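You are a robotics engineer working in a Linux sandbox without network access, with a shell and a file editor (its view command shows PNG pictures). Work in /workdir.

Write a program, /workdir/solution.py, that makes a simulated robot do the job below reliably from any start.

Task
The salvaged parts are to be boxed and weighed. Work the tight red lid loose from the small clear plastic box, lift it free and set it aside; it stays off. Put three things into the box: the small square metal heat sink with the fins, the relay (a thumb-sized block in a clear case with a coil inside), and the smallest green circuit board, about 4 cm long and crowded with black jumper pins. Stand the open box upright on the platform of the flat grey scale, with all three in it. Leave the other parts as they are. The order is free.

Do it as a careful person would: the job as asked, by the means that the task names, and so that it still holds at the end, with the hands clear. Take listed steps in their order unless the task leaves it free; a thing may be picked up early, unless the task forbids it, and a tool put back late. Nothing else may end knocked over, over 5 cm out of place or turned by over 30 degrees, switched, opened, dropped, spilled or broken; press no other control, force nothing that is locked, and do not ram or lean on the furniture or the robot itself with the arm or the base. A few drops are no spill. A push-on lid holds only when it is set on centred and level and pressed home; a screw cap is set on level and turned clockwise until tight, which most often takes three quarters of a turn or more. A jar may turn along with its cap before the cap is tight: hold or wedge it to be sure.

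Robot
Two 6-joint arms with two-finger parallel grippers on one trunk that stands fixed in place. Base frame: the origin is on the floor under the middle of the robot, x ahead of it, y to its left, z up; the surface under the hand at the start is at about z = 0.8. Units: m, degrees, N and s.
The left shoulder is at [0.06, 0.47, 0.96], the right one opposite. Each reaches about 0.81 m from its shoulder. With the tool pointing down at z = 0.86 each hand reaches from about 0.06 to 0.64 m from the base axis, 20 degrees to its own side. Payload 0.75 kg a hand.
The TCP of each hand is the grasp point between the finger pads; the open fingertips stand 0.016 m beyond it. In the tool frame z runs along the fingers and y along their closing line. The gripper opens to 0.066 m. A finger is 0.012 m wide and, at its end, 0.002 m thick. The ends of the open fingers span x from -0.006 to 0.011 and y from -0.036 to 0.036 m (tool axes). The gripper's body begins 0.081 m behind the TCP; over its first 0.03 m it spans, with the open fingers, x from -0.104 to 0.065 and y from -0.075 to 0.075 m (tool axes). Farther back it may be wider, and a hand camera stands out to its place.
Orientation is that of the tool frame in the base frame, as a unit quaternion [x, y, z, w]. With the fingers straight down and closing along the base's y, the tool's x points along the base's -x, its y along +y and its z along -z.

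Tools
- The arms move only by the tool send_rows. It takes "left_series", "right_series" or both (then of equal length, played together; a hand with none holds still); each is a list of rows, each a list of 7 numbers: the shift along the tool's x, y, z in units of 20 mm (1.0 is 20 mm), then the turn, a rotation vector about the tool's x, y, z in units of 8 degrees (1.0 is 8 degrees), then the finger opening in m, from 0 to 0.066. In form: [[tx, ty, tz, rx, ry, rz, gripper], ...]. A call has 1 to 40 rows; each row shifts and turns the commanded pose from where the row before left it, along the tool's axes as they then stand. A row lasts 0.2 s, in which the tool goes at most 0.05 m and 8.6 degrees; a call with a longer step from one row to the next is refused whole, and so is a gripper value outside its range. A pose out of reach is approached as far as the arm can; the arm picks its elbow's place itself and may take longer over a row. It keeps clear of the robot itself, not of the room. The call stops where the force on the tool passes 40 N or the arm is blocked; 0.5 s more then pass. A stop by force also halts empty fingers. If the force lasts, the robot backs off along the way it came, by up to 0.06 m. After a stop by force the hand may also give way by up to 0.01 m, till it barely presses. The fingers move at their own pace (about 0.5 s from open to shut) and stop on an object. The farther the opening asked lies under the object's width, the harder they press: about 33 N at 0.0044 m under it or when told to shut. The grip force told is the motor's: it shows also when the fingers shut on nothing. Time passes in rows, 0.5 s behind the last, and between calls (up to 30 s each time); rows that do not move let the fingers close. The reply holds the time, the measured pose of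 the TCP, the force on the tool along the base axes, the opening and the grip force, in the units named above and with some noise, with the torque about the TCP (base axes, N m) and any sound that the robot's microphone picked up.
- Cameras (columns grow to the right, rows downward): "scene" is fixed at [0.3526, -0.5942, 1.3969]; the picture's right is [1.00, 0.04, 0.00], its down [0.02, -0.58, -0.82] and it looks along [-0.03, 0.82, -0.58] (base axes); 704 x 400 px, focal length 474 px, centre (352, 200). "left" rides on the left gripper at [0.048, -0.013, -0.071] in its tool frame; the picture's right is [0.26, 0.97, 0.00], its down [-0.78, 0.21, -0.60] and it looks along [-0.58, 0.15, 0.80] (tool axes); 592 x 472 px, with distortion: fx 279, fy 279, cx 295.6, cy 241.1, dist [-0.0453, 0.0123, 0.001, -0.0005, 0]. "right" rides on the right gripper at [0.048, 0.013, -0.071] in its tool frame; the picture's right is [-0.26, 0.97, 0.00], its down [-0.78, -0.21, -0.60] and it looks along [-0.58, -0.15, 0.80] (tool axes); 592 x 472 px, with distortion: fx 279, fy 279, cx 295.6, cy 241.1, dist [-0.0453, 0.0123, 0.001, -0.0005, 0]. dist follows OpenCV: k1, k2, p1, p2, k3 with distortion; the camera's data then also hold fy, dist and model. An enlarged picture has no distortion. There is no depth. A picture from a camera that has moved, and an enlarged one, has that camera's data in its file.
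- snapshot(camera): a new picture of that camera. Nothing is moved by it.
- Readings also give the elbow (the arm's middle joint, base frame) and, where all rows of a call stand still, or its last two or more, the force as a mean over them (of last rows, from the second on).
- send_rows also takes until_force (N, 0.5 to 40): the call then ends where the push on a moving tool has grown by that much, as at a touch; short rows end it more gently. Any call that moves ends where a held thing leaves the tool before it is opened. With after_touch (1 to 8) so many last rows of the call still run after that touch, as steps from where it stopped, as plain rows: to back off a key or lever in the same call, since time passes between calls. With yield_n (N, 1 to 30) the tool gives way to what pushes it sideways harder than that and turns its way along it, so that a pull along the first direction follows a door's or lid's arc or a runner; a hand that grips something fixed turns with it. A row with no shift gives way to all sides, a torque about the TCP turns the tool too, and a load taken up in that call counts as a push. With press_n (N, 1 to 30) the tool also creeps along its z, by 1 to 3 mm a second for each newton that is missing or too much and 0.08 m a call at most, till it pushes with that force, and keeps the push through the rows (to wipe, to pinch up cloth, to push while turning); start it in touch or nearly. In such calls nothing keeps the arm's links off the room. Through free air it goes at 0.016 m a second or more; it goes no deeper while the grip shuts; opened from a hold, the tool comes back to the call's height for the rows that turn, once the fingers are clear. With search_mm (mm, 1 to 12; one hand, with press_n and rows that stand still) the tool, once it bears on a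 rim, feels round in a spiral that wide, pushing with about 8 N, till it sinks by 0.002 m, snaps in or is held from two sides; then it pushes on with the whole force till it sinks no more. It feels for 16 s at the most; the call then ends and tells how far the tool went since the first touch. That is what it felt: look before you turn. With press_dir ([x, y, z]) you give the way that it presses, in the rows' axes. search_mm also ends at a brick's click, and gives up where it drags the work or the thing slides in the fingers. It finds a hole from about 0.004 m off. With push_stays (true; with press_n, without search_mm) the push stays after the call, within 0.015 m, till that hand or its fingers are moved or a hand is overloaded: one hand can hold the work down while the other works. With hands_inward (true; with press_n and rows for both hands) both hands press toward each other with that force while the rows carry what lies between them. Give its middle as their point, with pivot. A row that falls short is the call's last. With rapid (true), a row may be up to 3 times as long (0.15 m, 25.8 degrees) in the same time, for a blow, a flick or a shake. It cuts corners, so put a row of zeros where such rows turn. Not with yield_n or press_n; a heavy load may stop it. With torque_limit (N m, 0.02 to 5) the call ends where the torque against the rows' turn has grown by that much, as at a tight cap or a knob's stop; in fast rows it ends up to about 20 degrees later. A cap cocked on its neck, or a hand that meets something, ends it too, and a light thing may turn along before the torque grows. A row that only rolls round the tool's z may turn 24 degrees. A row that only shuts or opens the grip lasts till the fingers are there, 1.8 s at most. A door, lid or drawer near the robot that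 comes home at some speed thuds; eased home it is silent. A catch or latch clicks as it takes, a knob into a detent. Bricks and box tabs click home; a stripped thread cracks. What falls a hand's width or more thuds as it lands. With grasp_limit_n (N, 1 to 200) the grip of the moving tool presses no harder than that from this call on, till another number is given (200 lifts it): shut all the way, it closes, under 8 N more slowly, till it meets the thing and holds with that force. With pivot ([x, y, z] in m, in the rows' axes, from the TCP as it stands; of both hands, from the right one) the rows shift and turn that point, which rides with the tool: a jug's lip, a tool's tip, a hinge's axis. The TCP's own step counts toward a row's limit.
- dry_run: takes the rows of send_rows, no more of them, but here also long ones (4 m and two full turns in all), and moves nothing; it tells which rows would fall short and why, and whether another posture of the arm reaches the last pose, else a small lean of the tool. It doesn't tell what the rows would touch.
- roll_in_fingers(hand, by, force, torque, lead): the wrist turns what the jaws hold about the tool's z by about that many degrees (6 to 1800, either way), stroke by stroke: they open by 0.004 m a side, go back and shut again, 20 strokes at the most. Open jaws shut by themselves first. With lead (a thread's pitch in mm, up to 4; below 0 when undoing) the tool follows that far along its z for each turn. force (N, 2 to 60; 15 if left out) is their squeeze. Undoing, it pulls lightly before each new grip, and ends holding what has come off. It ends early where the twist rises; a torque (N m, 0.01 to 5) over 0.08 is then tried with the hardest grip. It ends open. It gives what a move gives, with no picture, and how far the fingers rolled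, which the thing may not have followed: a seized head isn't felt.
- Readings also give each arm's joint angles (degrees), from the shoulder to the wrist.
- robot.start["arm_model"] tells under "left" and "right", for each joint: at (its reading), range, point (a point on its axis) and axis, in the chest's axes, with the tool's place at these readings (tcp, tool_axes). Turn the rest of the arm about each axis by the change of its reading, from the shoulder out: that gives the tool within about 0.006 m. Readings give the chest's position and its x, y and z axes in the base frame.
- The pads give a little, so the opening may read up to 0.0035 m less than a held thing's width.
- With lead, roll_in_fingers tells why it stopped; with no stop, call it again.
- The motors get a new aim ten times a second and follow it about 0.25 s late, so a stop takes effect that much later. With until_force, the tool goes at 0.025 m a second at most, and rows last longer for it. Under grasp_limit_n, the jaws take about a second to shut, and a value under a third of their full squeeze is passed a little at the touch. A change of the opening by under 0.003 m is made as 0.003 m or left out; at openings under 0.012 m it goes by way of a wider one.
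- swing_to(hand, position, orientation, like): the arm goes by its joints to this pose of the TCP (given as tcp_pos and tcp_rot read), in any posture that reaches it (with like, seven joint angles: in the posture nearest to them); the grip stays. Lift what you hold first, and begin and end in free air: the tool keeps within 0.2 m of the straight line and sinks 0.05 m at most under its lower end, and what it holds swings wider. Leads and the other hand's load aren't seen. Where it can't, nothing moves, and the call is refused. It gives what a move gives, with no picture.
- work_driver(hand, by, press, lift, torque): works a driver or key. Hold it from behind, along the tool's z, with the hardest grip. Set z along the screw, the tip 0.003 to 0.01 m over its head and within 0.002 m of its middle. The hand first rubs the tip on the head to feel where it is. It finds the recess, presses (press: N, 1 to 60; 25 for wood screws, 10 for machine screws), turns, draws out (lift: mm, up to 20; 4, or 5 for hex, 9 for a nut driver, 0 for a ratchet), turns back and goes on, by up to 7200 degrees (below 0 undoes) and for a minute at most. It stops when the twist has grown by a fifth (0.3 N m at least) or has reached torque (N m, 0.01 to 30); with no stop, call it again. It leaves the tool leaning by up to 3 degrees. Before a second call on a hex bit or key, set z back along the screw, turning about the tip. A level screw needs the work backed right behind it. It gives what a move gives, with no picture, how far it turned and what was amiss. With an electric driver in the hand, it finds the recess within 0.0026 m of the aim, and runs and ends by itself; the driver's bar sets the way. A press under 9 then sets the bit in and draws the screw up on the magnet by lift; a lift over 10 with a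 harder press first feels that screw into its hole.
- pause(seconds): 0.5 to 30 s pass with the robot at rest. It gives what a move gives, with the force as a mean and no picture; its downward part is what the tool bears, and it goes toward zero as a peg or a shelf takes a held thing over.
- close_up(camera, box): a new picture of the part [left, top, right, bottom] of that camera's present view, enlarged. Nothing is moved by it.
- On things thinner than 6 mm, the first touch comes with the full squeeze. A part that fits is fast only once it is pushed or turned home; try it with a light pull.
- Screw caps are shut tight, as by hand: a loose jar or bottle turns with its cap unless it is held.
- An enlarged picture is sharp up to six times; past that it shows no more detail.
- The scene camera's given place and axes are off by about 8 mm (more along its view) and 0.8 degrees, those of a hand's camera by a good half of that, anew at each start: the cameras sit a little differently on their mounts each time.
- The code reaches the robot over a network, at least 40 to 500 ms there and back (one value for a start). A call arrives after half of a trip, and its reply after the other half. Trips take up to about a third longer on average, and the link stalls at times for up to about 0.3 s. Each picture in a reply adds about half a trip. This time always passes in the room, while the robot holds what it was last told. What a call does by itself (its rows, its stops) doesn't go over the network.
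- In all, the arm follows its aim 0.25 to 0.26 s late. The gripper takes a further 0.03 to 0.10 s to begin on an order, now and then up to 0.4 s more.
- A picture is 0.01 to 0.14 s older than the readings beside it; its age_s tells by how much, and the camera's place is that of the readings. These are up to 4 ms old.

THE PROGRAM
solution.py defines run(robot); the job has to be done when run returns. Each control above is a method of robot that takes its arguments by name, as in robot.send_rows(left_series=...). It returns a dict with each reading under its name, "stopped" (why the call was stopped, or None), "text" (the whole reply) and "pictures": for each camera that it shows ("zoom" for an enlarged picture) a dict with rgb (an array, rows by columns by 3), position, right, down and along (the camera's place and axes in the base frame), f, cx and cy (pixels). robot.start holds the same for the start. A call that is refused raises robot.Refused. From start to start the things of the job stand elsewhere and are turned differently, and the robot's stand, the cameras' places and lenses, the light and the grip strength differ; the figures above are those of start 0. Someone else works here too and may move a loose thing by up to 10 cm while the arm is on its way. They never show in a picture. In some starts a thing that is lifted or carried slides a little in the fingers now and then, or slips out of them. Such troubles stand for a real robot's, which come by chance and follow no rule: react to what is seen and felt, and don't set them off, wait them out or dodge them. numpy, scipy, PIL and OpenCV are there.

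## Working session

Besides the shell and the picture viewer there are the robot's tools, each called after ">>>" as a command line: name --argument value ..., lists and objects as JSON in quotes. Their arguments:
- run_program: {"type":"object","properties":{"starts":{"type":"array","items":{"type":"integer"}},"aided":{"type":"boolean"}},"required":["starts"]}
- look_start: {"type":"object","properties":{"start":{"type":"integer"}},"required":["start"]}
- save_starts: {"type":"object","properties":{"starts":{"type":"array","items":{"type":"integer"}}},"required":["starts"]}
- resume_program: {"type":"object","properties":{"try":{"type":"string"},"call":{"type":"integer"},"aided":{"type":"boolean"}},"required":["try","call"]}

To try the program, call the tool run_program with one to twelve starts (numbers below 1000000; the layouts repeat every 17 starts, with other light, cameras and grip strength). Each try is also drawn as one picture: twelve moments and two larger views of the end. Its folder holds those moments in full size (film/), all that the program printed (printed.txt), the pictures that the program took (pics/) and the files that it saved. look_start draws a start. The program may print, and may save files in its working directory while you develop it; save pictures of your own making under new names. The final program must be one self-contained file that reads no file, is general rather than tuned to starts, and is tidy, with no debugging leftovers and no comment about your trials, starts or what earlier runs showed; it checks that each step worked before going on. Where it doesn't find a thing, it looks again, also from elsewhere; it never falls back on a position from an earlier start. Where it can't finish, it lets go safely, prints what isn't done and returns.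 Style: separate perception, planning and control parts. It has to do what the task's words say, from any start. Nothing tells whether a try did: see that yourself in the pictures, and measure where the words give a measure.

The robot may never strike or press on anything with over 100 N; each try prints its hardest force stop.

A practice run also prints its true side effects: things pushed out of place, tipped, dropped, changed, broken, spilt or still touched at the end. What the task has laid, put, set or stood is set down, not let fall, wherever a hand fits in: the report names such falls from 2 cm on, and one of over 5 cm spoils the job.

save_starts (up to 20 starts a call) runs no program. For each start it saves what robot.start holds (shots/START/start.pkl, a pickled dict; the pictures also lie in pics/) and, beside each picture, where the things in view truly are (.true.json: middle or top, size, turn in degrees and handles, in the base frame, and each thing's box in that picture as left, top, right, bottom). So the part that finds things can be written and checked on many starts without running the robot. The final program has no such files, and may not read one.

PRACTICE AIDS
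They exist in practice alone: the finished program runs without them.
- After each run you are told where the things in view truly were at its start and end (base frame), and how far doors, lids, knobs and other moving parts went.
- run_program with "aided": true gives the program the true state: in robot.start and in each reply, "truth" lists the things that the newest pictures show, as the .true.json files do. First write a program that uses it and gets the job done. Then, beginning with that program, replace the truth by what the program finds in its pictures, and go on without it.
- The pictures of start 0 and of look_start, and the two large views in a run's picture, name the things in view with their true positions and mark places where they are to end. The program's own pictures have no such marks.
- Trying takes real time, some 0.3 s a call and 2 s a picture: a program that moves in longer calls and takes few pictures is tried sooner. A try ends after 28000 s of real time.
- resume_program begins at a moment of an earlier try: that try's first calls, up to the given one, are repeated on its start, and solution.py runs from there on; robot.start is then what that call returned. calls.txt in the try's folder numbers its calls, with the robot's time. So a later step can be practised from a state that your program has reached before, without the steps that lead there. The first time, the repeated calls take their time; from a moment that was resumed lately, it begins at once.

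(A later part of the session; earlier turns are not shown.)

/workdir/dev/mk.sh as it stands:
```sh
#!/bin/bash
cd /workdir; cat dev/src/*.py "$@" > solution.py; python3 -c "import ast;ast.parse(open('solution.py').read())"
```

```bash
cd /workdir && rm -rf runs/00* runs/01* runs/02* 2>/dev/null; dev/mk.sh dev/spy.py dev/stub.py; cat dev/sum.py; cat dev/src/a_geometry.py dev/src/b_camera.py
```

```text
import sys,glob,re
for d in sorted(sum([glob.glob(g) for g in sys.argv[1:]],[])):
    L=open(d+'/log.txt').read().split('\n'); stage=''; o=[]; last={}; tilt={}; mins={}
    for i,l in enumerate(L):
        if l.startswith('##'): stage=l[3:].split('/')[-1]
        for n,x,y,z,yaw,t in re.findall(r'(box|lid|hs|jb|rl|sc)\[(-?\d+) (-?\d+) (\d+) y(-?\d+) t(\d+)\]',l):
            p=list(map(int,(x,y,z,yaw,t)))
            if n=='box' and p[4]>=4: tilt[stage]=max(tilt.get(stage,0),p[4])
            if n=='sc': o.append('SCALE%s'%p)
            if n in last and last[n][2]-p[2]>12 and re.search(r'/0 q',l): o.append('fall %s %d'%(n,last[n][2]-p[2]))
            if n in('hs','jb','rl') and n in last and not re.search('pick|lower|weigh|shows|clear',stage) : o.append('touch %s@%s%s'%(n,stage[:9],p))
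            elif n in('hs','jb','rl') and n not in last and not re.search('pick',stage): o.append('touch %s@%s%s'%(n,stage[:9],p))
            last[n]=p
        m=re.match(r'   v(\d+) (.*) (SEEN|STAYS) ([\d.]+)',l)
        if m:
            k=m[2][:5]+m[3][1]; mins[k]=min(mins.get(k,9),float(m[4]))
            e=re.search(r'd\[ *(\S+) +([^\] ]+)',l)
            if e and max(abs(float(e[1])),abs(float(e[2])))>6.5: o.append('err v%s %s %s,%s'%(m[1],m[2],e[1],e[2]))
        if l.startswith('!!') and 'Done.' not in l: o.append(l[3:].replace('Setback: the ',''))
        if 'DOUBT' in l: o.append(l.strip())
        if 'stopped' in l and 'left the tool' not in l: o.append('stop@'+l.split()[0])
    n=[i for i,l in enumerate(L) if 'heard: pop' in l]
    print(d[5:],' '.join('%s%.2f'%kv for kv in sorted(mins.items()) if kv[1]<(1.1 if kv[0][-1]=='E' else .85)),tilt or '',' | '.join(o))
"""Open the parts box, fill it with three salvaged parts and stand it on the scale.

The file has five parts: geometry, perception, planning, control and the job itself.
Lengths are metres in the base frame; poses are 4x4 matrices.
"""
import collections
import itertools

import cv2
import numpy as np
from scipy.optimize import least_squares
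from scipy.spatial.transform import Rotation

BENCH = 0.8
OPEN = 0.066
UP = np.array([0.0, 0.0, 1.0])


class Trouble(Exception):
    """A step did not work out."""


# ======================================================================================
# Geometry
# ======================================================================================

def unit(v):
    return np.asarray(v, float) / np.linalg.norm(v)


def turn(vector):
    return cv2.Rodrigues(np.asarray(vector, float))[0]


def turn_vector(R):
    return Rotation.from_matrix(R).as_rotvec()


def about_z(degrees):
    return turn(UP * np.radians(degrees))


def pose(position, R=np.eye(3)):
    T = np.eye(4)
    T[:3, :3], T[:3, 3] = R, position
    return T


def inverse(T):
    return pose(-T[:3, :3].T @ T[:3, 3], T[:3, :3].T)


def apply(T, points):
    return np.asarray(points) @ T[:3, :3].T + T[:3, 3]


def shifted(T, shift):
    return pose(T[:3, 3] + shift, T[:3, :3])


def at_height(T, z):
    return pose(np.r_[T[:2, 3], z], T[:3, :3])


def distance(T, point):
    """How far a pose is from a point, as seen from above."""
    return np.linalg.norm(T[:2, 3] - point[:2])


def nudged(T, change):
    """T shifted by change[:3] and turned on the spot by the rotation vector change[3:]."""
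    return pose(T[:3, 3] + change[:3], turn(change[3:]) @ T[:3, :3])


def difference(A, B):
    """The change for which nudged(A, change) is B."""
    return np.r_[B[:3, 3] - A[:3, 3], turn_vector(B[:3, :3] @ A[:3, :3].T)]


def between(A, B, shift, degrees):
    """Even steps from A (left out) to B, none longer than the given shift and turn."""
    change = difference(A, B)
    size = max(np.linalg.norm(change[:3]) / shift, np.degrees(np.linalg.norm(change[3:])) / degrees)
    count = max(1, int(np.ceil(size)))
    return [nudged(A, change * (k + 1) / count) for k in range(count)]


def aim(heading, pitch, roll=0.0):
    """Tool axes for fingers that point along `heading`, `pitch` degrees below level.

    With no roll the fingers close level and the camera is on the lower side.
    """
    return about_z(heading) @ turn([0, np.radians(90 + pitch), 0]) @ about_z(roll)


def flat_pose(x, y, yaw, z=BENCH):
    return pose([x, y, z], about_z(yaw))


def yaw_of(T):
    return np.degrees(np.arctan2(T[1, 0], T[0, 0]))


def wrapped(angle, period=360.0):
    return (angle + period / 2) % period - period / 2


def cross(a, b):
    return a[..., [1, 2, 0]] * b[..., [2, 0, 1]] - a[..., [2, 0, 1]] * b[..., [1, 2, 0]]


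class Chain:
    """Kinematics of one arm; joint angles are radians."""

    JOINTS = [0, 1, 3, 4, 5, 6]

    def __init__(self, model, chest):
        self.rest = np.radians(model["at"])[self.JOINTS]
        self.low, self.high = np.radians(model["range"])[self.JOINTS].T
        self.points = apply(chest, model["point"])[self.JOINTS]
        self.axes = [unit(chest[:3, :3] @ model["axis"][j]) for j in self.JOINTS]
        R = Rotation.from_matrix(np.transpose(model["tool_axes"])).as_matrix()
        self.tool = chest @ pose(model["tcp"], R)

    def links(self, q):
        """The tool's pose, and a point on and the direction of each joint's axis."""
        R, shift, points, axes = np.eye(3), np.zeros(3), [], []
        for point, axis, angle in zip(self.points, self.axes, q - self.rest):
            points.append(R @ point + shift)
            axes.append(R @ axis)
            R = R @ turn(axis * angle)
            shift = points[-1] - R @ point
        return pose(shift, R) @ self.tool, np.array(points), np.array(axes)

    def forward(self, q):
        return self.links(q)[0]

    def solve(self, goal, q):
        """The joint angles near q that give this pose, or None if it is out of reach."""
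        for _ in range(40):
            T, points, axes = self.links(q)
            error = difference(T, goal) * [1, 1, 1, 0.2, 0.2, 0.2]
            if np.linalg.norm(error) < 3e-5:
                return q
            J = np.c_[cross(axes, T[:3, 3] - points), 0.2 * axes].T
            step = np.linalg.solve(J.T @ J + 2e-5 * np.eye(6), J.T @ error)
            q = np.clip(q + step * min(1.0, 0.3 / np.abs(step).max()), self.low, self.high)
        return None

    def load(self, q):
        """The moment of the arm's weight about each joint, in relative units."""
        T, points, axes = self.links(q)
        masses = [(0.6, points[2], 2), (0.6, points[4], 4), (1.0, T[:3, 3] - 0.11 * T[:3, 2], 6)]
        return sum(weight * (cross(place - points, -UP) * axes).sum(1) * (np.arange(6) < joints)
                   for weight, place, joints in masses)


# ======================================================================================
# Perception: cameras and self-calibration
# ======================================================================================

def camera_pose(picture):
    axes = np.column_stack([picture["right"], picture["down"], picture["along"]])
    return pose(picture["position"], Rotation.from_matrix(axes).as_matrix())


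class View:
    """A picture with its camera model. Pixel (i, j) has its middle at (i + 0.5, j + 0.5)."""

    def __init__(self, picture):
        self.rgb = picture["rgb"]
        self.focal = picture["f"]
        self.centre = np.array([picture["cx"], picture["cy"]])
        self.distortion = picture.get("dist")
        self.pose = camera_pose(picture)
        self.hidden = np.zeros(self.rgb.shape[:2], bool)

    def project(self, points, camera=None):
        local = apply(inverse(self.pose if camera is None else camera), np.atleast_2d(points))
        depth = np.maximum(local[:, 2], 1e-3)
        x, y = local[:, 0] / depth, local[:, 1] / depth
        if self.distortion is not None:
            k1, k2, p1, p2, k3 = self.distortion
            r2 = np.minimum(x * x + y * y, 3)
            gain = 1 + r2 * (k1 + r2 * (k2 + r2 * k3))
            x, y = (x * gain + 2 * p1 * x * y + p2 * (r2 + 2 * x * x),
                    y * gain + 2 * p2 * x * y + p1 * (r2 + 2 * y * y))
        return np.column_stack([x, y]) * self.focal + self.centre

    def shows(self, points):
        """Whether points lie in the picture and are seen from well above."""
        pixels, rays = self.project(points), self.pose[:3, 3] - points
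        return ((pixels > 0) & (pixels < self.rgb.shape[1::-1])).all(1) & (rays[:, 2] > 0.5 * np.hypot(*rays.T[:2]))

    def cover(self, points):
        """Take what lies behind the hull of these points as hidden."""
        hull = cv2.convexHull(np.int32(self.project(points)))
        self.hidden |= grown(cv2.fillConvexPoly(np.zeros(self.hidden.shape, np.uint8), hull, 1), 6)

    def on_level(self, pixels, z):
        """Where the rays through these pixels meet the level z."""
        flat = (np.atleast_2d(pixels) - self.centre) / self.focal
        if self.distortion is not None:
            flat = cv2.undistortPoints(flat[:, None], np.eye(3), np.array(self.distortion))[:, 0]
        return meet_level(self.pose, np.c_[flat, np.ones(len(flat))], z)


def meet_level(camera, rays, z):
    rays = rays @ camera[:3, :3].T
    return camera[:3, 3] + rays * ((z - camera[2, 3]) / rays[:, 2:])


class TopView:
    """A view redrawn as seen from straight above; true to scale on the level z.

    Columns run along the base's x and rows along its y.
    """

    def __init__(self, view, middle, reach, z, cell):
        self.cell, self.z = cell, z
        self.corner = np.asarray(middle[:2]) - reach
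        size = int(round(2 * reach / cell))
        points = self.place(np.mgrid[:size, :size][::-1].reshape(2, -1).T)
        pixels = (view.project(points) - 0.5).astype(np.float32).reshape(size, size, 2)
        self.rgb = cv2.remap(view.rgb.astype(np.float32), pixels, None, cv2.INTER_LINEAR)
        self.seen = cv2.remap(np.uint8(~view.hidden), pixels, None, cv2.INTER_NEAREST) > 0
        ranges = np.linalg.norm(points - view.pose[:3, 3], axis=1)
        self.grain = (ranges ** 2 / (view.pose[2, 3] - z) / view.focal).reshape(size, size)

    def place(self, cells):
        cells = np.atleast_2d(cells)
        return np.c_[self.corner + (cells + 0.5) * self.cell, np.full(len(cells), self.z)]

    def cells(self, points):
        return (np.atleast_2d(points)[:, :2] - self.corner) / self.cell - 0.5


def blur(image, sigma):
    return cv2.GaussianBlur(image.astype(np.float32), (0, 0), sigma)


def grown(mask, cells):
    """The mask widened by so many cells, or narrowed where that is below zero."""
    disc = cv2.getStructuringElement(cv2.MORPH_ELLIPSE, (2 * abs(cells) + 1,) * 2)
    return (cv2.dilate if cells > 0 else cv2.erode)(np.uint8(mask), disc) > 0


# A finger's outline in the tool frame, measured from its pad: back along the camera's side,
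# across the tip and back along the far side.
FINGER = np.array([[17.6, 22.7, -31.0], [8.2, 0.4, 17.3], [-1.6, 0.1, 16.4], [-22.5, 5.6, -41.0]]) / 1000


def finger_outline(opening, side):
    line = np.vstack([np.linspace(FINGER[0], FINGER[1], 6), np.linspace(FINGER[2], FINGER[3], 6)])
    return (line + [0, opening / 2, 0]) * [1, side, 1]


def finger_mask(view, mount, opening):
    """The part of a hand camera's picture that its own fingers cover."""
    mask = np.zeros(view.rgb.shape[:2], np.uint8)
    knuckle = np.array([[x, opening / 2 + y, z] for y in (0.003, 0.034) for x, z in
                        [(0.03, -0.036), (0.036, -0.046), (0.034, -0.06), (0, -0.06), (0, -0.03)]])
    for side in (-1, 1):
        line = view.project(finger_outline(opening, side), mount)
        near = line[5] + unit(line[3] - line[5]) * 6 * view.focal
        far = line[6] + unit(line[9] - line[6]) * 6 * view.focal
        cv2.fillPoly(mask, [np.int32([near, line[5], line[6], far, near + far - line[5]])], 1)
        cv2.fillConvexPoly(mask, cv2.convexHull(np.int32(view.project(knuckle * [1, side, 1], mount))), 1)
    return grown(mask, 6)


def distance_to_line(points, line):
    start, run = line[:-1], np.diff(line, axis=0)
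    share = np.clip(((points[:, None] - start) * run).sum(2) / (run * run).sum(1), 0, 1)
    return np.linalg.norm(points[:, None] - start - share[..., None] * run, axis=2).min(1)


def mount_from_fingers(view, mount):
    """The camera's pose on the hand, from the open fingers' outline against a light ground."""
    grey = blur(view.rgb.mean(2), 0.7)
    level = (np.median(grey[60:140, 200:400]) + np.percentile(grey[250:400], 20)) / 2
    dark = cv2.resize(grey, None, fx=4, fy=4, interpolation=cv2.INTER_CUBIC) < level
    contours = cv2.findContours(np.uint8(dark), cv2.RETR_EXTERNAL, cv2.CHAIN_APPROX_NONE)[0]
    edge = (np.vstack([c[::8, 0] for c in contours]) + 0.5) / 4
    edges = {}
    for side in (-1, 1):
        line = view.project(finger_outline(OPEN, side), mount)
        edges[side] = edge[(np.linalg.norm(edge - line[5], axis=1) < 110) & (distance_to_line(edge, line) < 40)]

    def misfit(change):
        camera = nudged(mount, change)
        return np.concatenate([distance_to_line(edges[side], view.project(finger_outline(OPEN, side), camera))
                               for side in edges] + [change / 0.003])

    change = np.zeros(6)
    for scale in (10, 2, 0.7):
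        change = least_squares(misfit, change, loss="cauchy", f_scale=scale, x_scale=0.003, max_nfev=25).x
    return nudged(mount, change) if (misfit(change)[:-6] < 1).sum() > 100 else None


def is_bench(rgb, sigma):
    """Where a picture shows the blue bench top, whatever the camera's colour cast."""
    smooth = blur(rgb, sigma) + 1
    blueness = np.log(smooth[..., 2] / smooth[..., 0])
    return blueness > np.percentile(np.r_[blueness[blueness > 0.12], 0.4], 80) - 0.3


class BenchMarks:
    """Recognisable spots of the bench's pattern in one view."""

    def __init__(self, view, middle):
        top = TopView(view, middle, 0.32, BENCH, 0.001)
        usable = grown(top.seen & (top.grain < 0.0022) & is_bench(top.rgb, 3), -3)
        grey = np.log(blur(top.rgb.mean(2), 0.7) + 8)
        detail = (grey - blur(grey * usable, 6) / (blur(usable, 6) + 1e-3)) * usable
        contrast = np.sqrt((detail ** 2).sum() / (usable.sum() + 1)) + 1e-6
        image = np.uint8(np.clip(128 + 45 * detail / contrast, 0, 255))
        sift = cv2.SIFT_create(contrastThreshold=0.02)
        found = {tuple(np.round(k.pt)): k for k in sift.detect(image, np.uint8(grown(usable, -3))) if k.size < 14}
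        best = sorted(found.values(), key=lambda k: -k.response)[:900]
        best, looks = sift.compute(image, [cv2.KeyPoint(*k.pt, k.size, 0, k.response, k.octave) for k in best])
        cells = np.array([k.pt for k in best]).reshape(-1, 2)
        self.looks = looks / np.linalg.norm(looks, axis=1)[:, None] if len(best) else np.zeros((0, 128))
        self.places = top.place(cells)
        self.rays = apply(inverse(view.pose), self.places)
        self.grain = np.maximum(top.grain[tuple(cells.astype(int).T[::-1])], 0.0008)

    def match(self, other):
        """Indices of the spots that both views show, here and there; None if too few."""
        if min(len(self.places), len(other.places)) < 15:
            return None
        apart = np.hypot(*(self.places[:, None, k] - other.places[None, :, k] for k in (0, 1)))
        alike = np.where(apart < 0.08, self.looks @ other.looks.T, 0)
        there = alike.argmax(1)
        here = np.flatnonzero((alike.argmax(0)[there] == np.arange(len(there))) & (alike.max(1) > 0.87))
        there = there[here]
        if len(here) < 15:
            return None
        agree = cv2.findHomography(self.places[here, :2] * 1000, other.places[there, :2] * 1000, cv2.RANSAC, 1.5)[1]
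        agree = agree[:, 0] > 0
        return (here[agree][:80], there[agree][:80]) if agree.sum() >= 15 else None


class HandModel:
    """Where a hand and its camera truly are, given the joint readings."""

    def __init__(self, chain, mount):
        self.chain = chain
        self.mount = mount
        self.offsets = np.zeros(6)

    def tool(self, q):
        return self.chain.forward(q + self.offsets)

    def camera(self, q):
        return self.tool(q) @ self.mount

    def camera_and_slopes(self, q):
        """The camera's pose, and how it shifts and turns with the offsets and the mount."""
        tool, points, axes = self.chain.links(q + self.offsets)
        camera = tool @ self.mount
        joints = np.c_[cross(axes, camera[:3, 3] - points), axes].T
        return camera, np.c_[joints, np.kron(np.eye(2), tool[:3, :3])]


def slopes_on_bench(camera, points):
    """How points seen on the bench move as the camera shifts and turns."""
    rays = points - camera[:3, 3]
    motion = np.stack([np.broadcast_to(e, rays.shape) for e in np.eye(3)] + [cross(e, rays) for e in np.eye(3)], 2)
    return motion[:, :2] - (rays[:, :2] / rays[:, 2:])[..., None] * motion[:, 2:]


def calibrate(models, shots, mount_spread=(0.0007, 0.003)):
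    """Fit joint offsets and camera mounts so that all views agree on the bench's pattern.

    A shot is (index of the model, joint readings, bench marks). Returns, for each model,
    how many of its shots agree well with others.
    """
    pairs = [(a, b, shots[a][2].match(shots[b][2])) for a, b in itertools.combinations(range(len(shots)), 2)]
    pairs = [(a, b, *match) for a, b, match in pairs if match]
    mounts = [model.mount for model in models]
    spread = np.tile(np.r_[np.radians([2, 2, 2, 4, 3, 3]), np.repeat(mount_spread, 3)], len(models))
    state = np.concatenate([np.r_[model.offsets, np.zeros(6)] for model in models])
    for scale in (30, 10, 5, 2, 1, 1, 1):
        normal, gradient = np.diag(spread ** -2.0), state / spread ** 2
        cameras = [models[index].camera_and_slopes(q) for index, q, _ in shots]
        support = np.zeros(len(shots))
        for a, b, here, there in pairs:
            ends = [meet_level(cameras[k][0], shots[k][2].rays[ids], BENCH) for k, ids in ((a, here), (b, there))]
            noise = np.hypot(shots[a][2].grain[here], shots[b][2].grain[there])
            error = (ends[0] - ends[1])[:, :2] / noise[:, None]
            slopes = np.zeros((len(error), 2, len(state)))
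            for k, sign in ((a, 1), (b, -1)):
                first = 12 * shots[k][0]
                slopes[..., first:first + 12] += sign * slopes_on_bench(cameras[k][0], sum(ends) / 2) @ cameras[k][1]
            weight = 1 / np.sqrt(1 + (error ** 2).sum(1) / scale ** 2)
            J = (slopes * (weight / noise)[:, None, None]).reshape(-1, len(state))
            normal += J.T @ J
            gradient += J.T @ (error * weight[:, None]).ravel()
            support[[a, b]] += (np.linalg.norm(error, axis=1) < 1).sum()
        state = state - np.linalg.solve(normal, gradient)
        for model, mount, values in zip(models, mounts, state.reshape(-1, 12)):
            model.offsets, model.mount = values[:6], nudged(mount, values[6:])
    return [sum(shot[0] == index and count >= 60 for shot, count in zip(shots, support))
            for index in range(len(models))]
```

>>> run_program --starts '[233,239,240,241,242,243]' --aided true

```text
start 233: the program ran to its end; ended at 298 s after 151 calls; force stops 0; side effects: none; picture: runs/043_start233/film.png
truly, at the start (base frame, m): parts box middle [0.47, 0.13, 0.826], turned -90.0 degrees; heat sink middle [0.401, 0.382, 0.807], turned 166.0 degrees; jumper board middle [0.617, 0.232, 0.811], turned -104.0 degrees; clear relay middle [0.648, 0.142, 0.812], turned -83.0 degrees; parts scale pan top [0.448, -0.1, 0.818], turned -90.0 degrees; parts scale tare button middle [0.344, -0.155, 0.819], slid to -0.0 (shut 0.0, open 0.002); parts scale middle [0.43, -0.1, 0.809], turned -90.0 degrees; lid middle [0.47, 0.13, 0.851], turned -90.0 degrees; 20-pin memory chip marked 006 middle [0.604, 0.101, 0.805], turned -102.0 degrees; tin signal modulator middle [0.628, 0.007, 0.813], turned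 -98.0 degrees; red wire middle [0.631, -0.017, 0.803]; 20-pin memory chip marked 005 middle [0.614, 0.1, 0.805], turned -112.0 degrees; orange wire middle [0.639, -0.016, 0.805]; blue wire middle [0.64, -0.031, 0.804]; edge connector adapter middle [0.6, 0.152, 0.804], turned -95.0 degrees; 16-pin memory chip middle [0.628, 0.096, 0.805], turned -98.0 degrees
truly, at the end (base frame, m): parts box middle [0.445, -0.101, 0.844], turned -90.0 degrees; heat sink middle [0.447, -0.1, 0.849], turned 180.0 degrees; jumper board middle [0.44, -0.081, 0.832], turned -91.0 degrees; clear relay middle [0.446, -0.128, 0.832], turned -90.0 degrees; parts scale pan top [0.448, -0.1, 0.818], turned -90.0 degrees; lid middle [0.426, 0.51, 0.818], turned -122.0 degrees; parts scale tare button middle [0.344, -0.155, 0.819], slid to -0.0 (shut 0.0, open 0.002); aa battery middle [0.61, -0.433, 0.807], turned 0.0 degrees; aa battery middle [0.61, -0.405, 0.807], turned 0.0 degrees; aa battery middle [0.61, -0.377, 0.807], turned 0.0 degrees; cell contact slider middle [0.6, -0.259, 0.839], slid to 0.0 (shut 0.0, open 0.007); cell tester load key middle [0.618, -0.309, 0.828], slid to -0.0 (shut 0.0, open 0.002); chip tester test key middle [0.618, 0.612, 0.84], slid to -0.0 (shut 0.0, open 0.002); cell tester middle [0.63, -0.285, 0.821], turned -90.0 degrees; board with two cracked joints middle [0.63, -0.535, 0.805], turned -86.0 degrees; chip tester middle [0.645, 0.57, 0.828], turned -90.0 degrees
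truly, parts that move: parts scale tare button slides from 0 (shut) to 2 (open) mm: -0 at the start, -0 to -0 on the way, -0 at the end; chip tester test key slides from 0 (shut) to 2 (open) mm: -0 at the start, -0 to -0 on the way, -0 at the end; test socket lid turns from 0 (shut) to 105 (open) degrees: -0 at the start, -0 to -0 on the way, -0 at the end; cell contact slider slides from 0 (shut) to 7 (open) mm: 0 at the start, 0 to 0 on the way, 0 at the end; chip tester power switch slides from 0 (shut) to 12 (open) mm: 0 at the start, 0 to 0 on the way, 0 at the end; cell tester load key slides from 0 (shut) to 2 (open) mm: -0 at the start, -0 to -0 on the way, -0 at the end; coil voltage dial turns from 0 (shut) to 240 (open) degrees: 0 at the start, 0 to 0 on the way, 0 at the end

start 239: the program ran to its end; ended at 371 s after 162 calls; force stops 0; side effects: none; picture: runs/043_start239/film.png
truly, at the start (base frame, m): parts box middle [0.42, 0.03, 0.826], turned -90.0 degrees; heat sink middle [0.489, 0.22, 0.807], turned 37.0 degrees; jumper board middle [0.573, 0.151, 0.811], turned -113.0 degrees; clear relay middle [0.598, 0.042, 0.812], turned -83.0 degrees; parts scale pan top [0.398, -0.2, 0.818], turned -90.0 degrees; lid middle [0.42, 0.03, 0.851], turned -90.0 degrees; parts scale middle [0.38, -0.2, 0.809], turned -90.0 degrees; parts scale tare button middle [0.294, -0.255, 0.819], slid to -0.0 (shut 0.0, open 0.002); edge connector adapter middle [0.55, 0.052, 0.804], turned -95.0 degrees; 20-pin memory chip marked 006 middle [0.554, 0.001, 0.805], turned -102.0 degrees; 20-pin memory chip marked 005 middle [0.564, 0.0, 0.805], turned -112.0 degrees; printer port bracket middle [0.627, 0.128, 0.813], turned -82.0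 degrees; 16-pin memory chip middle [0.578, -0.004, 0.805], turned -98.0 degrees; tin signal modulator middle [0.578, -0.093, 0.813], turned -98.0 degrees; red wire middle [0.581, -0.117, 0.803]; orange wire middle [0.589, -0.116, 0.805]
truly, at the end (base frame, m): parts box middle [0.396, -0.202, 0.844], turned -95.0 degrees; heat sink middle [0.397, -0.201, 0.849], turned 87.0 degrees; jumper board middle [0.395, -0.185, 0.832], turned -90.0 degrees; clear relay middle [0.394, -0.229, 0.832], turned -94.0 degrees; parts scale pan top [0.398, -0.2, 0.818], turned -90.0 degrees; parts scale tare button middle [0.294, -0.255, 0.819], slid to -0.0 (shut 0.0, open 0.002); cell contact slider middle [0.55, -0.359, 0.839], slid to 0.0 (shut 0.0, open 0.007); cell tester load key middle [0.568, -0.409, 0.828], slid to -0.0 (shut 0.0, open 0.002); parts scale middle [0.38, -0.2, 0.809], turned -90.0 degrees; aa battery middle [0.56, -0.477, 0.807], turned 0.0 degrees; aa battery middle [0.56, -0.505, 0.807], turned 0.0 degrees; cell tester middle [0.58, -0.385, 0.821], turned -90.0 degrees; aa battery middle [0.56, -0.533, 0.807], turned 0.0 degrees; test socket lid middle [0.613, 0.506, 0.853], turned to -0.0 degrees (shut 0.0, open 105.0); lid middle [0.311, 0.154, 0.818], turned -123.0 degrees; chip tester middle [0.595, 0.47, 0.828], turned -90.0 degrees
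truly, parts that move: parts scale tare button slides from 0 (shut) to 2 (open) mm: -0 at the start, -0 to -0 on the way, -0 at the end; test socket lid turns from 0 (shut) to 105 (open) degrees: -0 at the start, -0 to -0 on the way, -0 at the end; cell contact slider slides from 0 (shut) to 7 (open) mm: 0 at the start, 0 to 0 on the way, 0 at the end; cell tester load key slides from 0 (shut) to 2 (open) mm: -0 at the start, -0 to -0 on the way, -0 at the end; chip tester power switch slides from 0 (shut) to 12 (open) mm: 0 at the start, 0 to 0 on the way, 0 at the end; chip tester test key slides from 0 (shut) to 2 (open) mm: -0 at the start, -0 to -0 on the way, -0 at the end

start 240: the program ran to its end; ended at 387 s after 183 calls; force stops 1, the hardest at 40 N; side effects: none; picture: runs/043_start240/film.png
truly, at the start (base frame, m): parts box middle [0.42, 0.08, 0.826], turned -90.0 degrees; heat sink middle [0.431, 0.198, 0.807], turned 117.0 degrees; jumper board middle [0.553, 0.2, 0.811], turned -88.0 degrees; clear relay middle [0.598, 0.092, 0.812], turned -83.0 degrees; parts scale pan top [0.398, -0.15, 0.818], turned -90.0 degrees; lid middle [0.42, 0.08, 0.851], turned -90.0 degrees; parts scale middle [0.38, -0.15, 0.809], turned -90.0 degrees; parts scale tare button middle [0.294, -0.205, 0.819], slid to -0.0 (shut 0.0, open 0.002); tin signal modulator middle [0.578, -0.043, 0.813], turned -98.0 degrees; 20-pin memory chip marked 006 middle [0.554, 0.05, 0.805], turned -102.0 degrees; red wire middle [0.581, -0.067, 0.803]; orange wire middle [0.589, -0.066, 0.805]; 20-pin memory chip marked 005 middle [0.564, 0.049, 0.805], turned -112.0 degrees; blue wire middle [0.59, -0.081, 0.804]; black wire middle [0.601,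 -0.072, 0.807]; black wire middle [0.602, -0.084, 0.808]
truly, at the end (base frame, m): parts box middle [0.4, -0.152, 0.844], turned -93.0 degrees; heat sink middle [0.392, -0.148, 0.849], turned 177.0 degrees; jumper board middle [0.401, -0.134, 0.832], turned 0.0 degrees; clear relay middle [0.403, -0.179, 0.832], turned -94.0 degrees; parts scale pan top [0.398, -0.15, 0.818], turned -90.0 degrees; parts scale tare button middle [0.294, -0.205, 0.819], slid to -0.0 (shut 0.0, open 0.002); lid middle [0.308, 0.198, 0.818], turned -123.0 degrees; cell contact slider middle [0.55, -0.309, 0.839], slid to 0.0 (shut 0.0, open 0.007); chip tester power switch middle [0.567, 0.494, 0.845], slid to 0.0 (shut 0.0, open 0.012); cell tester load key middle [0.568, -0.359, 0.828], slid to -0.0 (shut 0.0, open 0.002); aa battery middle [0.56, -0.427, 0.807], turned 0.0 degrees; aa battery middle [0.56, -0.455, 0.807], turned 0.0 degrees; aa battery middle [0.56, -0.483, 0.807], turned 0.0 degrees; cell tester middle [0.58, -0.335, 0.821], turned -90.0 degrees; parts scale middle [0.38, -0.15, 0.809], turned -90.0 degrees; chip tester middle [0.595, 0.52, 0.828], turned -90.0 degrees
truly, parts that move: parts scale tare button slides from 0 (shut) to 2 (open) mm: -0 at the start, -0 to -0 on the way, -0 at the end; chip tester power switch slides from 0 (shut) to 12 (open) mm: 0 at the start, 0 to 0 on the way, 0 at the end; cell contact slider slides from 0 (shut) to 7 (open) mm: 0 at the start, 0 to 0 on the way, 0 at the end; cell tester load key slides from 0 (shut) to 2 (open) mm: -0 at the start, -0 to -0 on the way, -0 at the end; chip tester test key slides from 0 (shut) to 2 (open) mm: -0 at the start, -0 to -0 on the way, -0 at the end; test socket lid turns from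 0 (shut) to 105 (open) degrees: -0 at the start, -0 to -0 on the way, -0 at the end

start 241: the program ran to its end; ended at 316 s after 152 calls; force stops 0; side effects: none; picture: runs/043_start241/film.png
truly, at the start (base frame, m): parts box middle [0.42, 0.08, 0.826], turned -90.0 degrees; heat sink middle [0.351, 0.24, 0.807], turned 150.0 degrees; jumper board middle [0.546, 0.208, 0.811], turned 58.0 degrees; clear relay middle [0.598, 0.092, 0.812], turned -83.0 degrees; parts scale pan top [0.398, -0.15, 0.818], turned -90.0 degrees; parts scale middle [0.38, -0.15, 0.809], turned -90.0 degrees; parts scale tare button middle [0.294, -0.205, 0.819], slid to -0.0 (shut 0.0, open 0.002); lid middle [0.42, 0.08, 0.851], turned -90.0 degrees; tin signal modulator middle [0.578, -0.043, 0.813], turned -98.0 degrees; red wire middle [0.581, -0.067, 0.803]; orange wire middle [0.589, -0.066, 0.805]; blue wire middle [0.59, -0.081, 0.804]; 20-pin memory chip marked 006 middle [0.554, 0.051, 0.805], turned -102.0 degrees; black wire middle [0.601, -0.072, 0.807]; black wire middle [0.602, -0.084, 0.808]; 20-pin memory chip marked 005 middle [0.564, 0.05, 0.805], turned -112.0 degrees
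truly, at the end (base frame, m): parts box middle [0.396, -0.149, 0.844], turned -97.0 degrees; heat sink middle [0.399, -0.147, 0.849], turned -175.0 degrees; jumper board middle [0.398, -0.13, 0.832], turned -1.0 degrees; clear relay middle [0.395, -0.174, 0.832], turned -97.0 degrees; parts scale pan top [0.398, -0.15, 0.818], turned -90.0 degrees; lid middle [0.424, 0.339, 0.818], turned -78.0 degrees; parts scale tare button middle [0.294, -0.205, 0.819], slid to -0.0 (shut 0.0, open 0.002); cell contact slider middle [0.55, -0.309, 0.839], slid to 0.0 (shut 0.0, open 0.007); cell tester load key middle [0.568, -0.359, 0.828], slid to -0.0 (shut 0.0, open 0.002); aa battery middle [0.56, -0.427, 0.807], turned 0.0 degrees; aa battery middle [0.56, -0.455, 0.807], turned 0.0 degrees; aa battery middle [0.56, -0.483, 0.807], turned 0.0 degrees; cell tester middle [0.58, -0.335, 0.821], turned -90.0 degrees; parts scale middle [0.38, -0.15, 0.809], turned -90.0 degrees; chip tester middle [0.595, 0.52, 0.828], turned -90.0 degrees; test socket lid middle [0.613, 0.556, 0.853], turned to -0.0 degrees (shut 0.0, open 105.0)
truly, parts that move: parts scale tare button slides from 0 (shut) to 2 (open) mm: -0 at the start, -0 to -0 on the way, -0 at the end; test socket lid turns from 0 (shut) to 105 (open) degrees: -0 at the start, -0 to -0 on the way, -0 at the end; cell contact slider slides from 0 (shut) to 7 (open) mm: 0 at the start, 0 to 0 on the way, 0 at the end; chip tester power switch slides from 0 (shut) to 12 (open) mm: 0 at the start, 0 to 0 on the way, 0 at the end; chip tester test key slides from 0 (shut) to 2 (open) mm: -0 at the start, -0 to -0 on the way, -0 at the end; cell tester load key slides from 0 (shut) to 2 (open) mm: -0 at the start, -0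 to -0 on the way, -0 at the end

start 242: the program ran to its end; ended at 322 s after 158 calls; force stops 0; side effects: none; picture: runs/043_start242/film.png
truly, at the start (base frame, m): parts box middle [0.42, 0.08, 0.826], turned -90.0 degrees; heat sink middle [0.374, 0.247, 0.807], turned -154.0 degrees; jumper board middle [0.571, 0.187, 0.811], turned -93.0 degrees; clear relay middle [0.598, 0.092, 0.812], turned -83.0 degrees; parts scale pan top [0.398, -0.15, 0.818], turned -90.0 degrees; parts scale middle [0.38, -0.15, 0.809], turned -90.0 degrees; lid middle [0.42, 0.08, 0.851], turned -90.0 degrees; parts scale tare button middle [0.294, -0.205, 0.819], slid to -0.0 (shut 0.0, open 0.002); tin signal modulator middle [0.578, -0.043, 0.813], turned -98.0 degrees; red wire middle [0.581, -0.067, 0.803]; 20-pin memory chip marked 006 middle [0.554, 0.05, 0.805], turned -102.0 degrees; orange wire middle [0.589, -0.066, 0.805]; blue wire middle [0.59, -0.081, 0.804]; 20-pin memory chip marked 005 middle [0.564, 0.049, 0.805], turned -112.0 degrees; black wire middle [0.601, -0.072, 0.807]; black wire middle [0.602, -0.084, 0.808]
truly, at the end (base frame, m): parts box middle [0.397, -0.15, 0.844], turned -92.0 degrees; heat sink middle [0.399, -0.148, 0.849], turned -88.0 degrees; jumper board middle [0.393, -0.133, 0.832], turned -2.0 degrees; clear relay middle [0.396, -0.177, 0.832], turned -91.0 degrees; parts scale pan top [0.398, -0.15, 0.818], turned -90.0 degrees; lid middle [0.309, 0.338, 0.818], turned -124.0 degrees; chip tester power switch middle [0.567, 0.494, 0.845], slid to 0.0 (shut 0.0, open 0.012); cell contact slider middle [0.55, -0.309, 0.839], slid to 0.0 (shut 0.0, open 0.007); parts scale tare button middle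 [0.294, -0.205, 0.819], slid to -0.0 (shut 0.0, open 0.002); cell tester load key middle [0.568, -0.359, 0.828], slid to -0.0 (shut 0.0, open 0.002); aa battery middle [0.56, -0.427, 0.807], turned 0.0 degrees; aa battery middle [0.56, -0.455, 0.807], turned 0.0 degrees; aa battery middle [0.56, -0.483, 0.807], turned 0.0 degrees; cell tester middle [0.58, -0.335, 0.821], turned -90.0 degrees; chip tester middle [0.595, 0.52, 0.828], turned -90.0 degrees; parts scale middle [0.38, -0.15, 0.809], turned -90.0 degrees
truly, parts that move: parts scale tare button slides from 0 (shut) to 2 (open) mm: -0 at the start, -0 to -0 on the way, -0 at the end; chip tester power switch slides from 0 (shut) to 12 (open) mm: 0 at the start, 0 to 0 on the way, 0 at the end; cell contact slider slides from 0 (shut) to 7 (open) mm: 0 at the start, 0 to 0 on the way, 0 at the end; cell tester load key slides from 0 (shut) to 2 (open) mm: -0 at the start, -0 to -0 on the way, -0 at the end; test socket lid turns from 0 (shut) to 105 (open) degrees: -0 at the start, -0 to -0 on the way, -0 at the end

start 243: the program ran to its end; ended at 318 s after 159 calls; force stops 0; side effects: none; picture: runs/043_start243/film.png
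truly, at the start (base frame, m): parts box middle [0.47, 0.08, 0.826], turned -90.0 degrees; heat sink middle [0.403, 0.288, 0.807], turned -16.0 degrees; jumper board middle [0.583, 0.205, 0.811], turned -70.0 degrees; clear relay middle [0.648, 0.092, 0.812], turned -83.0 degrees; parts scale pan top [0.448, -0.15, 0.818], turned -90.0 degrees; parts scale middle [0.43, -0.15, 0.809], turned -90.0 degrees; lid middle [0.47, 0.08, 0.851], turned -90.0 degrees; parts scale tare button middle [0.344, -0.205, 0.819], slid to -0.0 (shut 0.0, open 0.002); tin signal modulator middle [0.628, -0.043, 0.813], turned -98.0 degrees; 20-pin memory chip marked 006 middle [0.604, 0.05, 0.805], turned -102.0 degrees; red wire middle [0.631, -0.067, 0.803]; 20-pin memory chip marked 005 middle [0.614, 0.049, 0.805], turned -112.0 degrees; orange wire middle [0.639, -0.066, 0.805]; blue wire middle [0.64, -0.081, 0.804]; 16-pin memory chip middle [0.628, 0.046, 0.805], turned -98.0 degrees; edge connector adapter middle [0.6, 0.101, 0.804], turned -95.0 degrees
truly, at the end (base frame, m): parts box middle [0.446, -0.149, 0.844], turned -89.0 degrees; heat sink middle [0.448, -0.149, 0.849], turned -7.0 degrees; jumper board middle [0.456, -0.131, 0.832], turned 1.0 degrees; clear relay middle [0.454, -0.172, 0.832], turned -83.0 degrees; parts scale pan top [0.448, -0.15, 0.818], turned -90.0 degrees; lid middle [0.472, 0.394, 0.818], turned -92.0 degrees; parts scale tare button middle [0.344, -0.205, 0.819], slid to -0.0 (shut 0.0, open 0.002); cell contact slider middle [0.6, -0.309, 0.839], slid to 0.0 (shut 0.0, open 0.007); cell tester load key middle [0.618, -0.359, 0.828], slid to -0.0 (shut 0.0, open 0.002); parts scale middle [0.43, -0.15, 0.809], turned -90.0 degrees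; aa battery middle [0.61, -0.427, 0.807], turned 0.0 degrees; aa battery middle [0.61, -0.455, 0.807], turned 0.0 degrees; aa battery middle [0.61, -0.483, 0.807], turned 0.0 degrees; cell tester middle [0.63, -0.335, 0.821], turned -90.0 degrees; board with two cracked joints middle [0.63, -0.585, 0.805], turned -86.0 degrees
truly, parts that move: parts scale tare button slides from 0 (shut) to 2 (open) mm: -0 at the start, -0 to -0 on the way, -0 at the end; cell contact slider slides from 0 (shut) to 7 (open) mm: 0 at the start, 0 to 0 on the way, 0 at the end; cell tester load key slides from 0 (shut) to 2 (open) mm: -0 at the start, -0 to -0 on the way, -0 at the end; chip tester power switch slides from 0 (shut) to 12 (open) mm: 0 at the start, 0 to 0 on the way, 0 at the end; test socket lid turns from 0 (shut) to 105 (open) degrees: -0 at the start, -0 to -0 on the way, -0 at the end
```

```bash
cd /workdir && python3 dev/sum.py 'runs/043*'; grep -h "v16 heat" runs/043*/log.txt
```

```text
043_start233 boxE1.06 heat E0.96 {'weigh': 4} 
043_start239   
043_start240 boxE0.98 scaleE1.09 {'weigh': 13, 'clear_hands': 7} stop@156 | 159 fingers missed the box.
043_start241   
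043_start242 heat E1.03  fall lid 13
043_start243 heat E0.98 {'weigh': 12} v25 relay DOUBT 0.68 best 0.68 d[-4.4 -1. ] | 83 relay seems to have been moved.
   v16 heat sink SEEN 0.96/0.80 [400.  375.1 800. ] y169 t0 h14 d[ 1.9 -4.3]
   v16 heat sink not 0.56/0.80 [518.5  67.8 800. ] y178 t0 h14 d[  31.7 -154.2]
   v16 heat sink not 0.32/0.80 [557.5 201.2 800. ] y20 t0 h14 d[122.8   1.8]
   v16 heat sink SEEN 1.12/0.80 [348.8 242.4 800. ] y145 t0 h14 d[-2.   0.3]
   v16 heat sink SEEN 1.03/0.80 [366.6 250.1 800. ] y-66 t0 h14 d[-0.7  1.9]
   v16 heat sink SEEN 0.98/0.80 [406.5 283.2 800. ] y163 t0 h14 d[ 0.5 -2. ]
```

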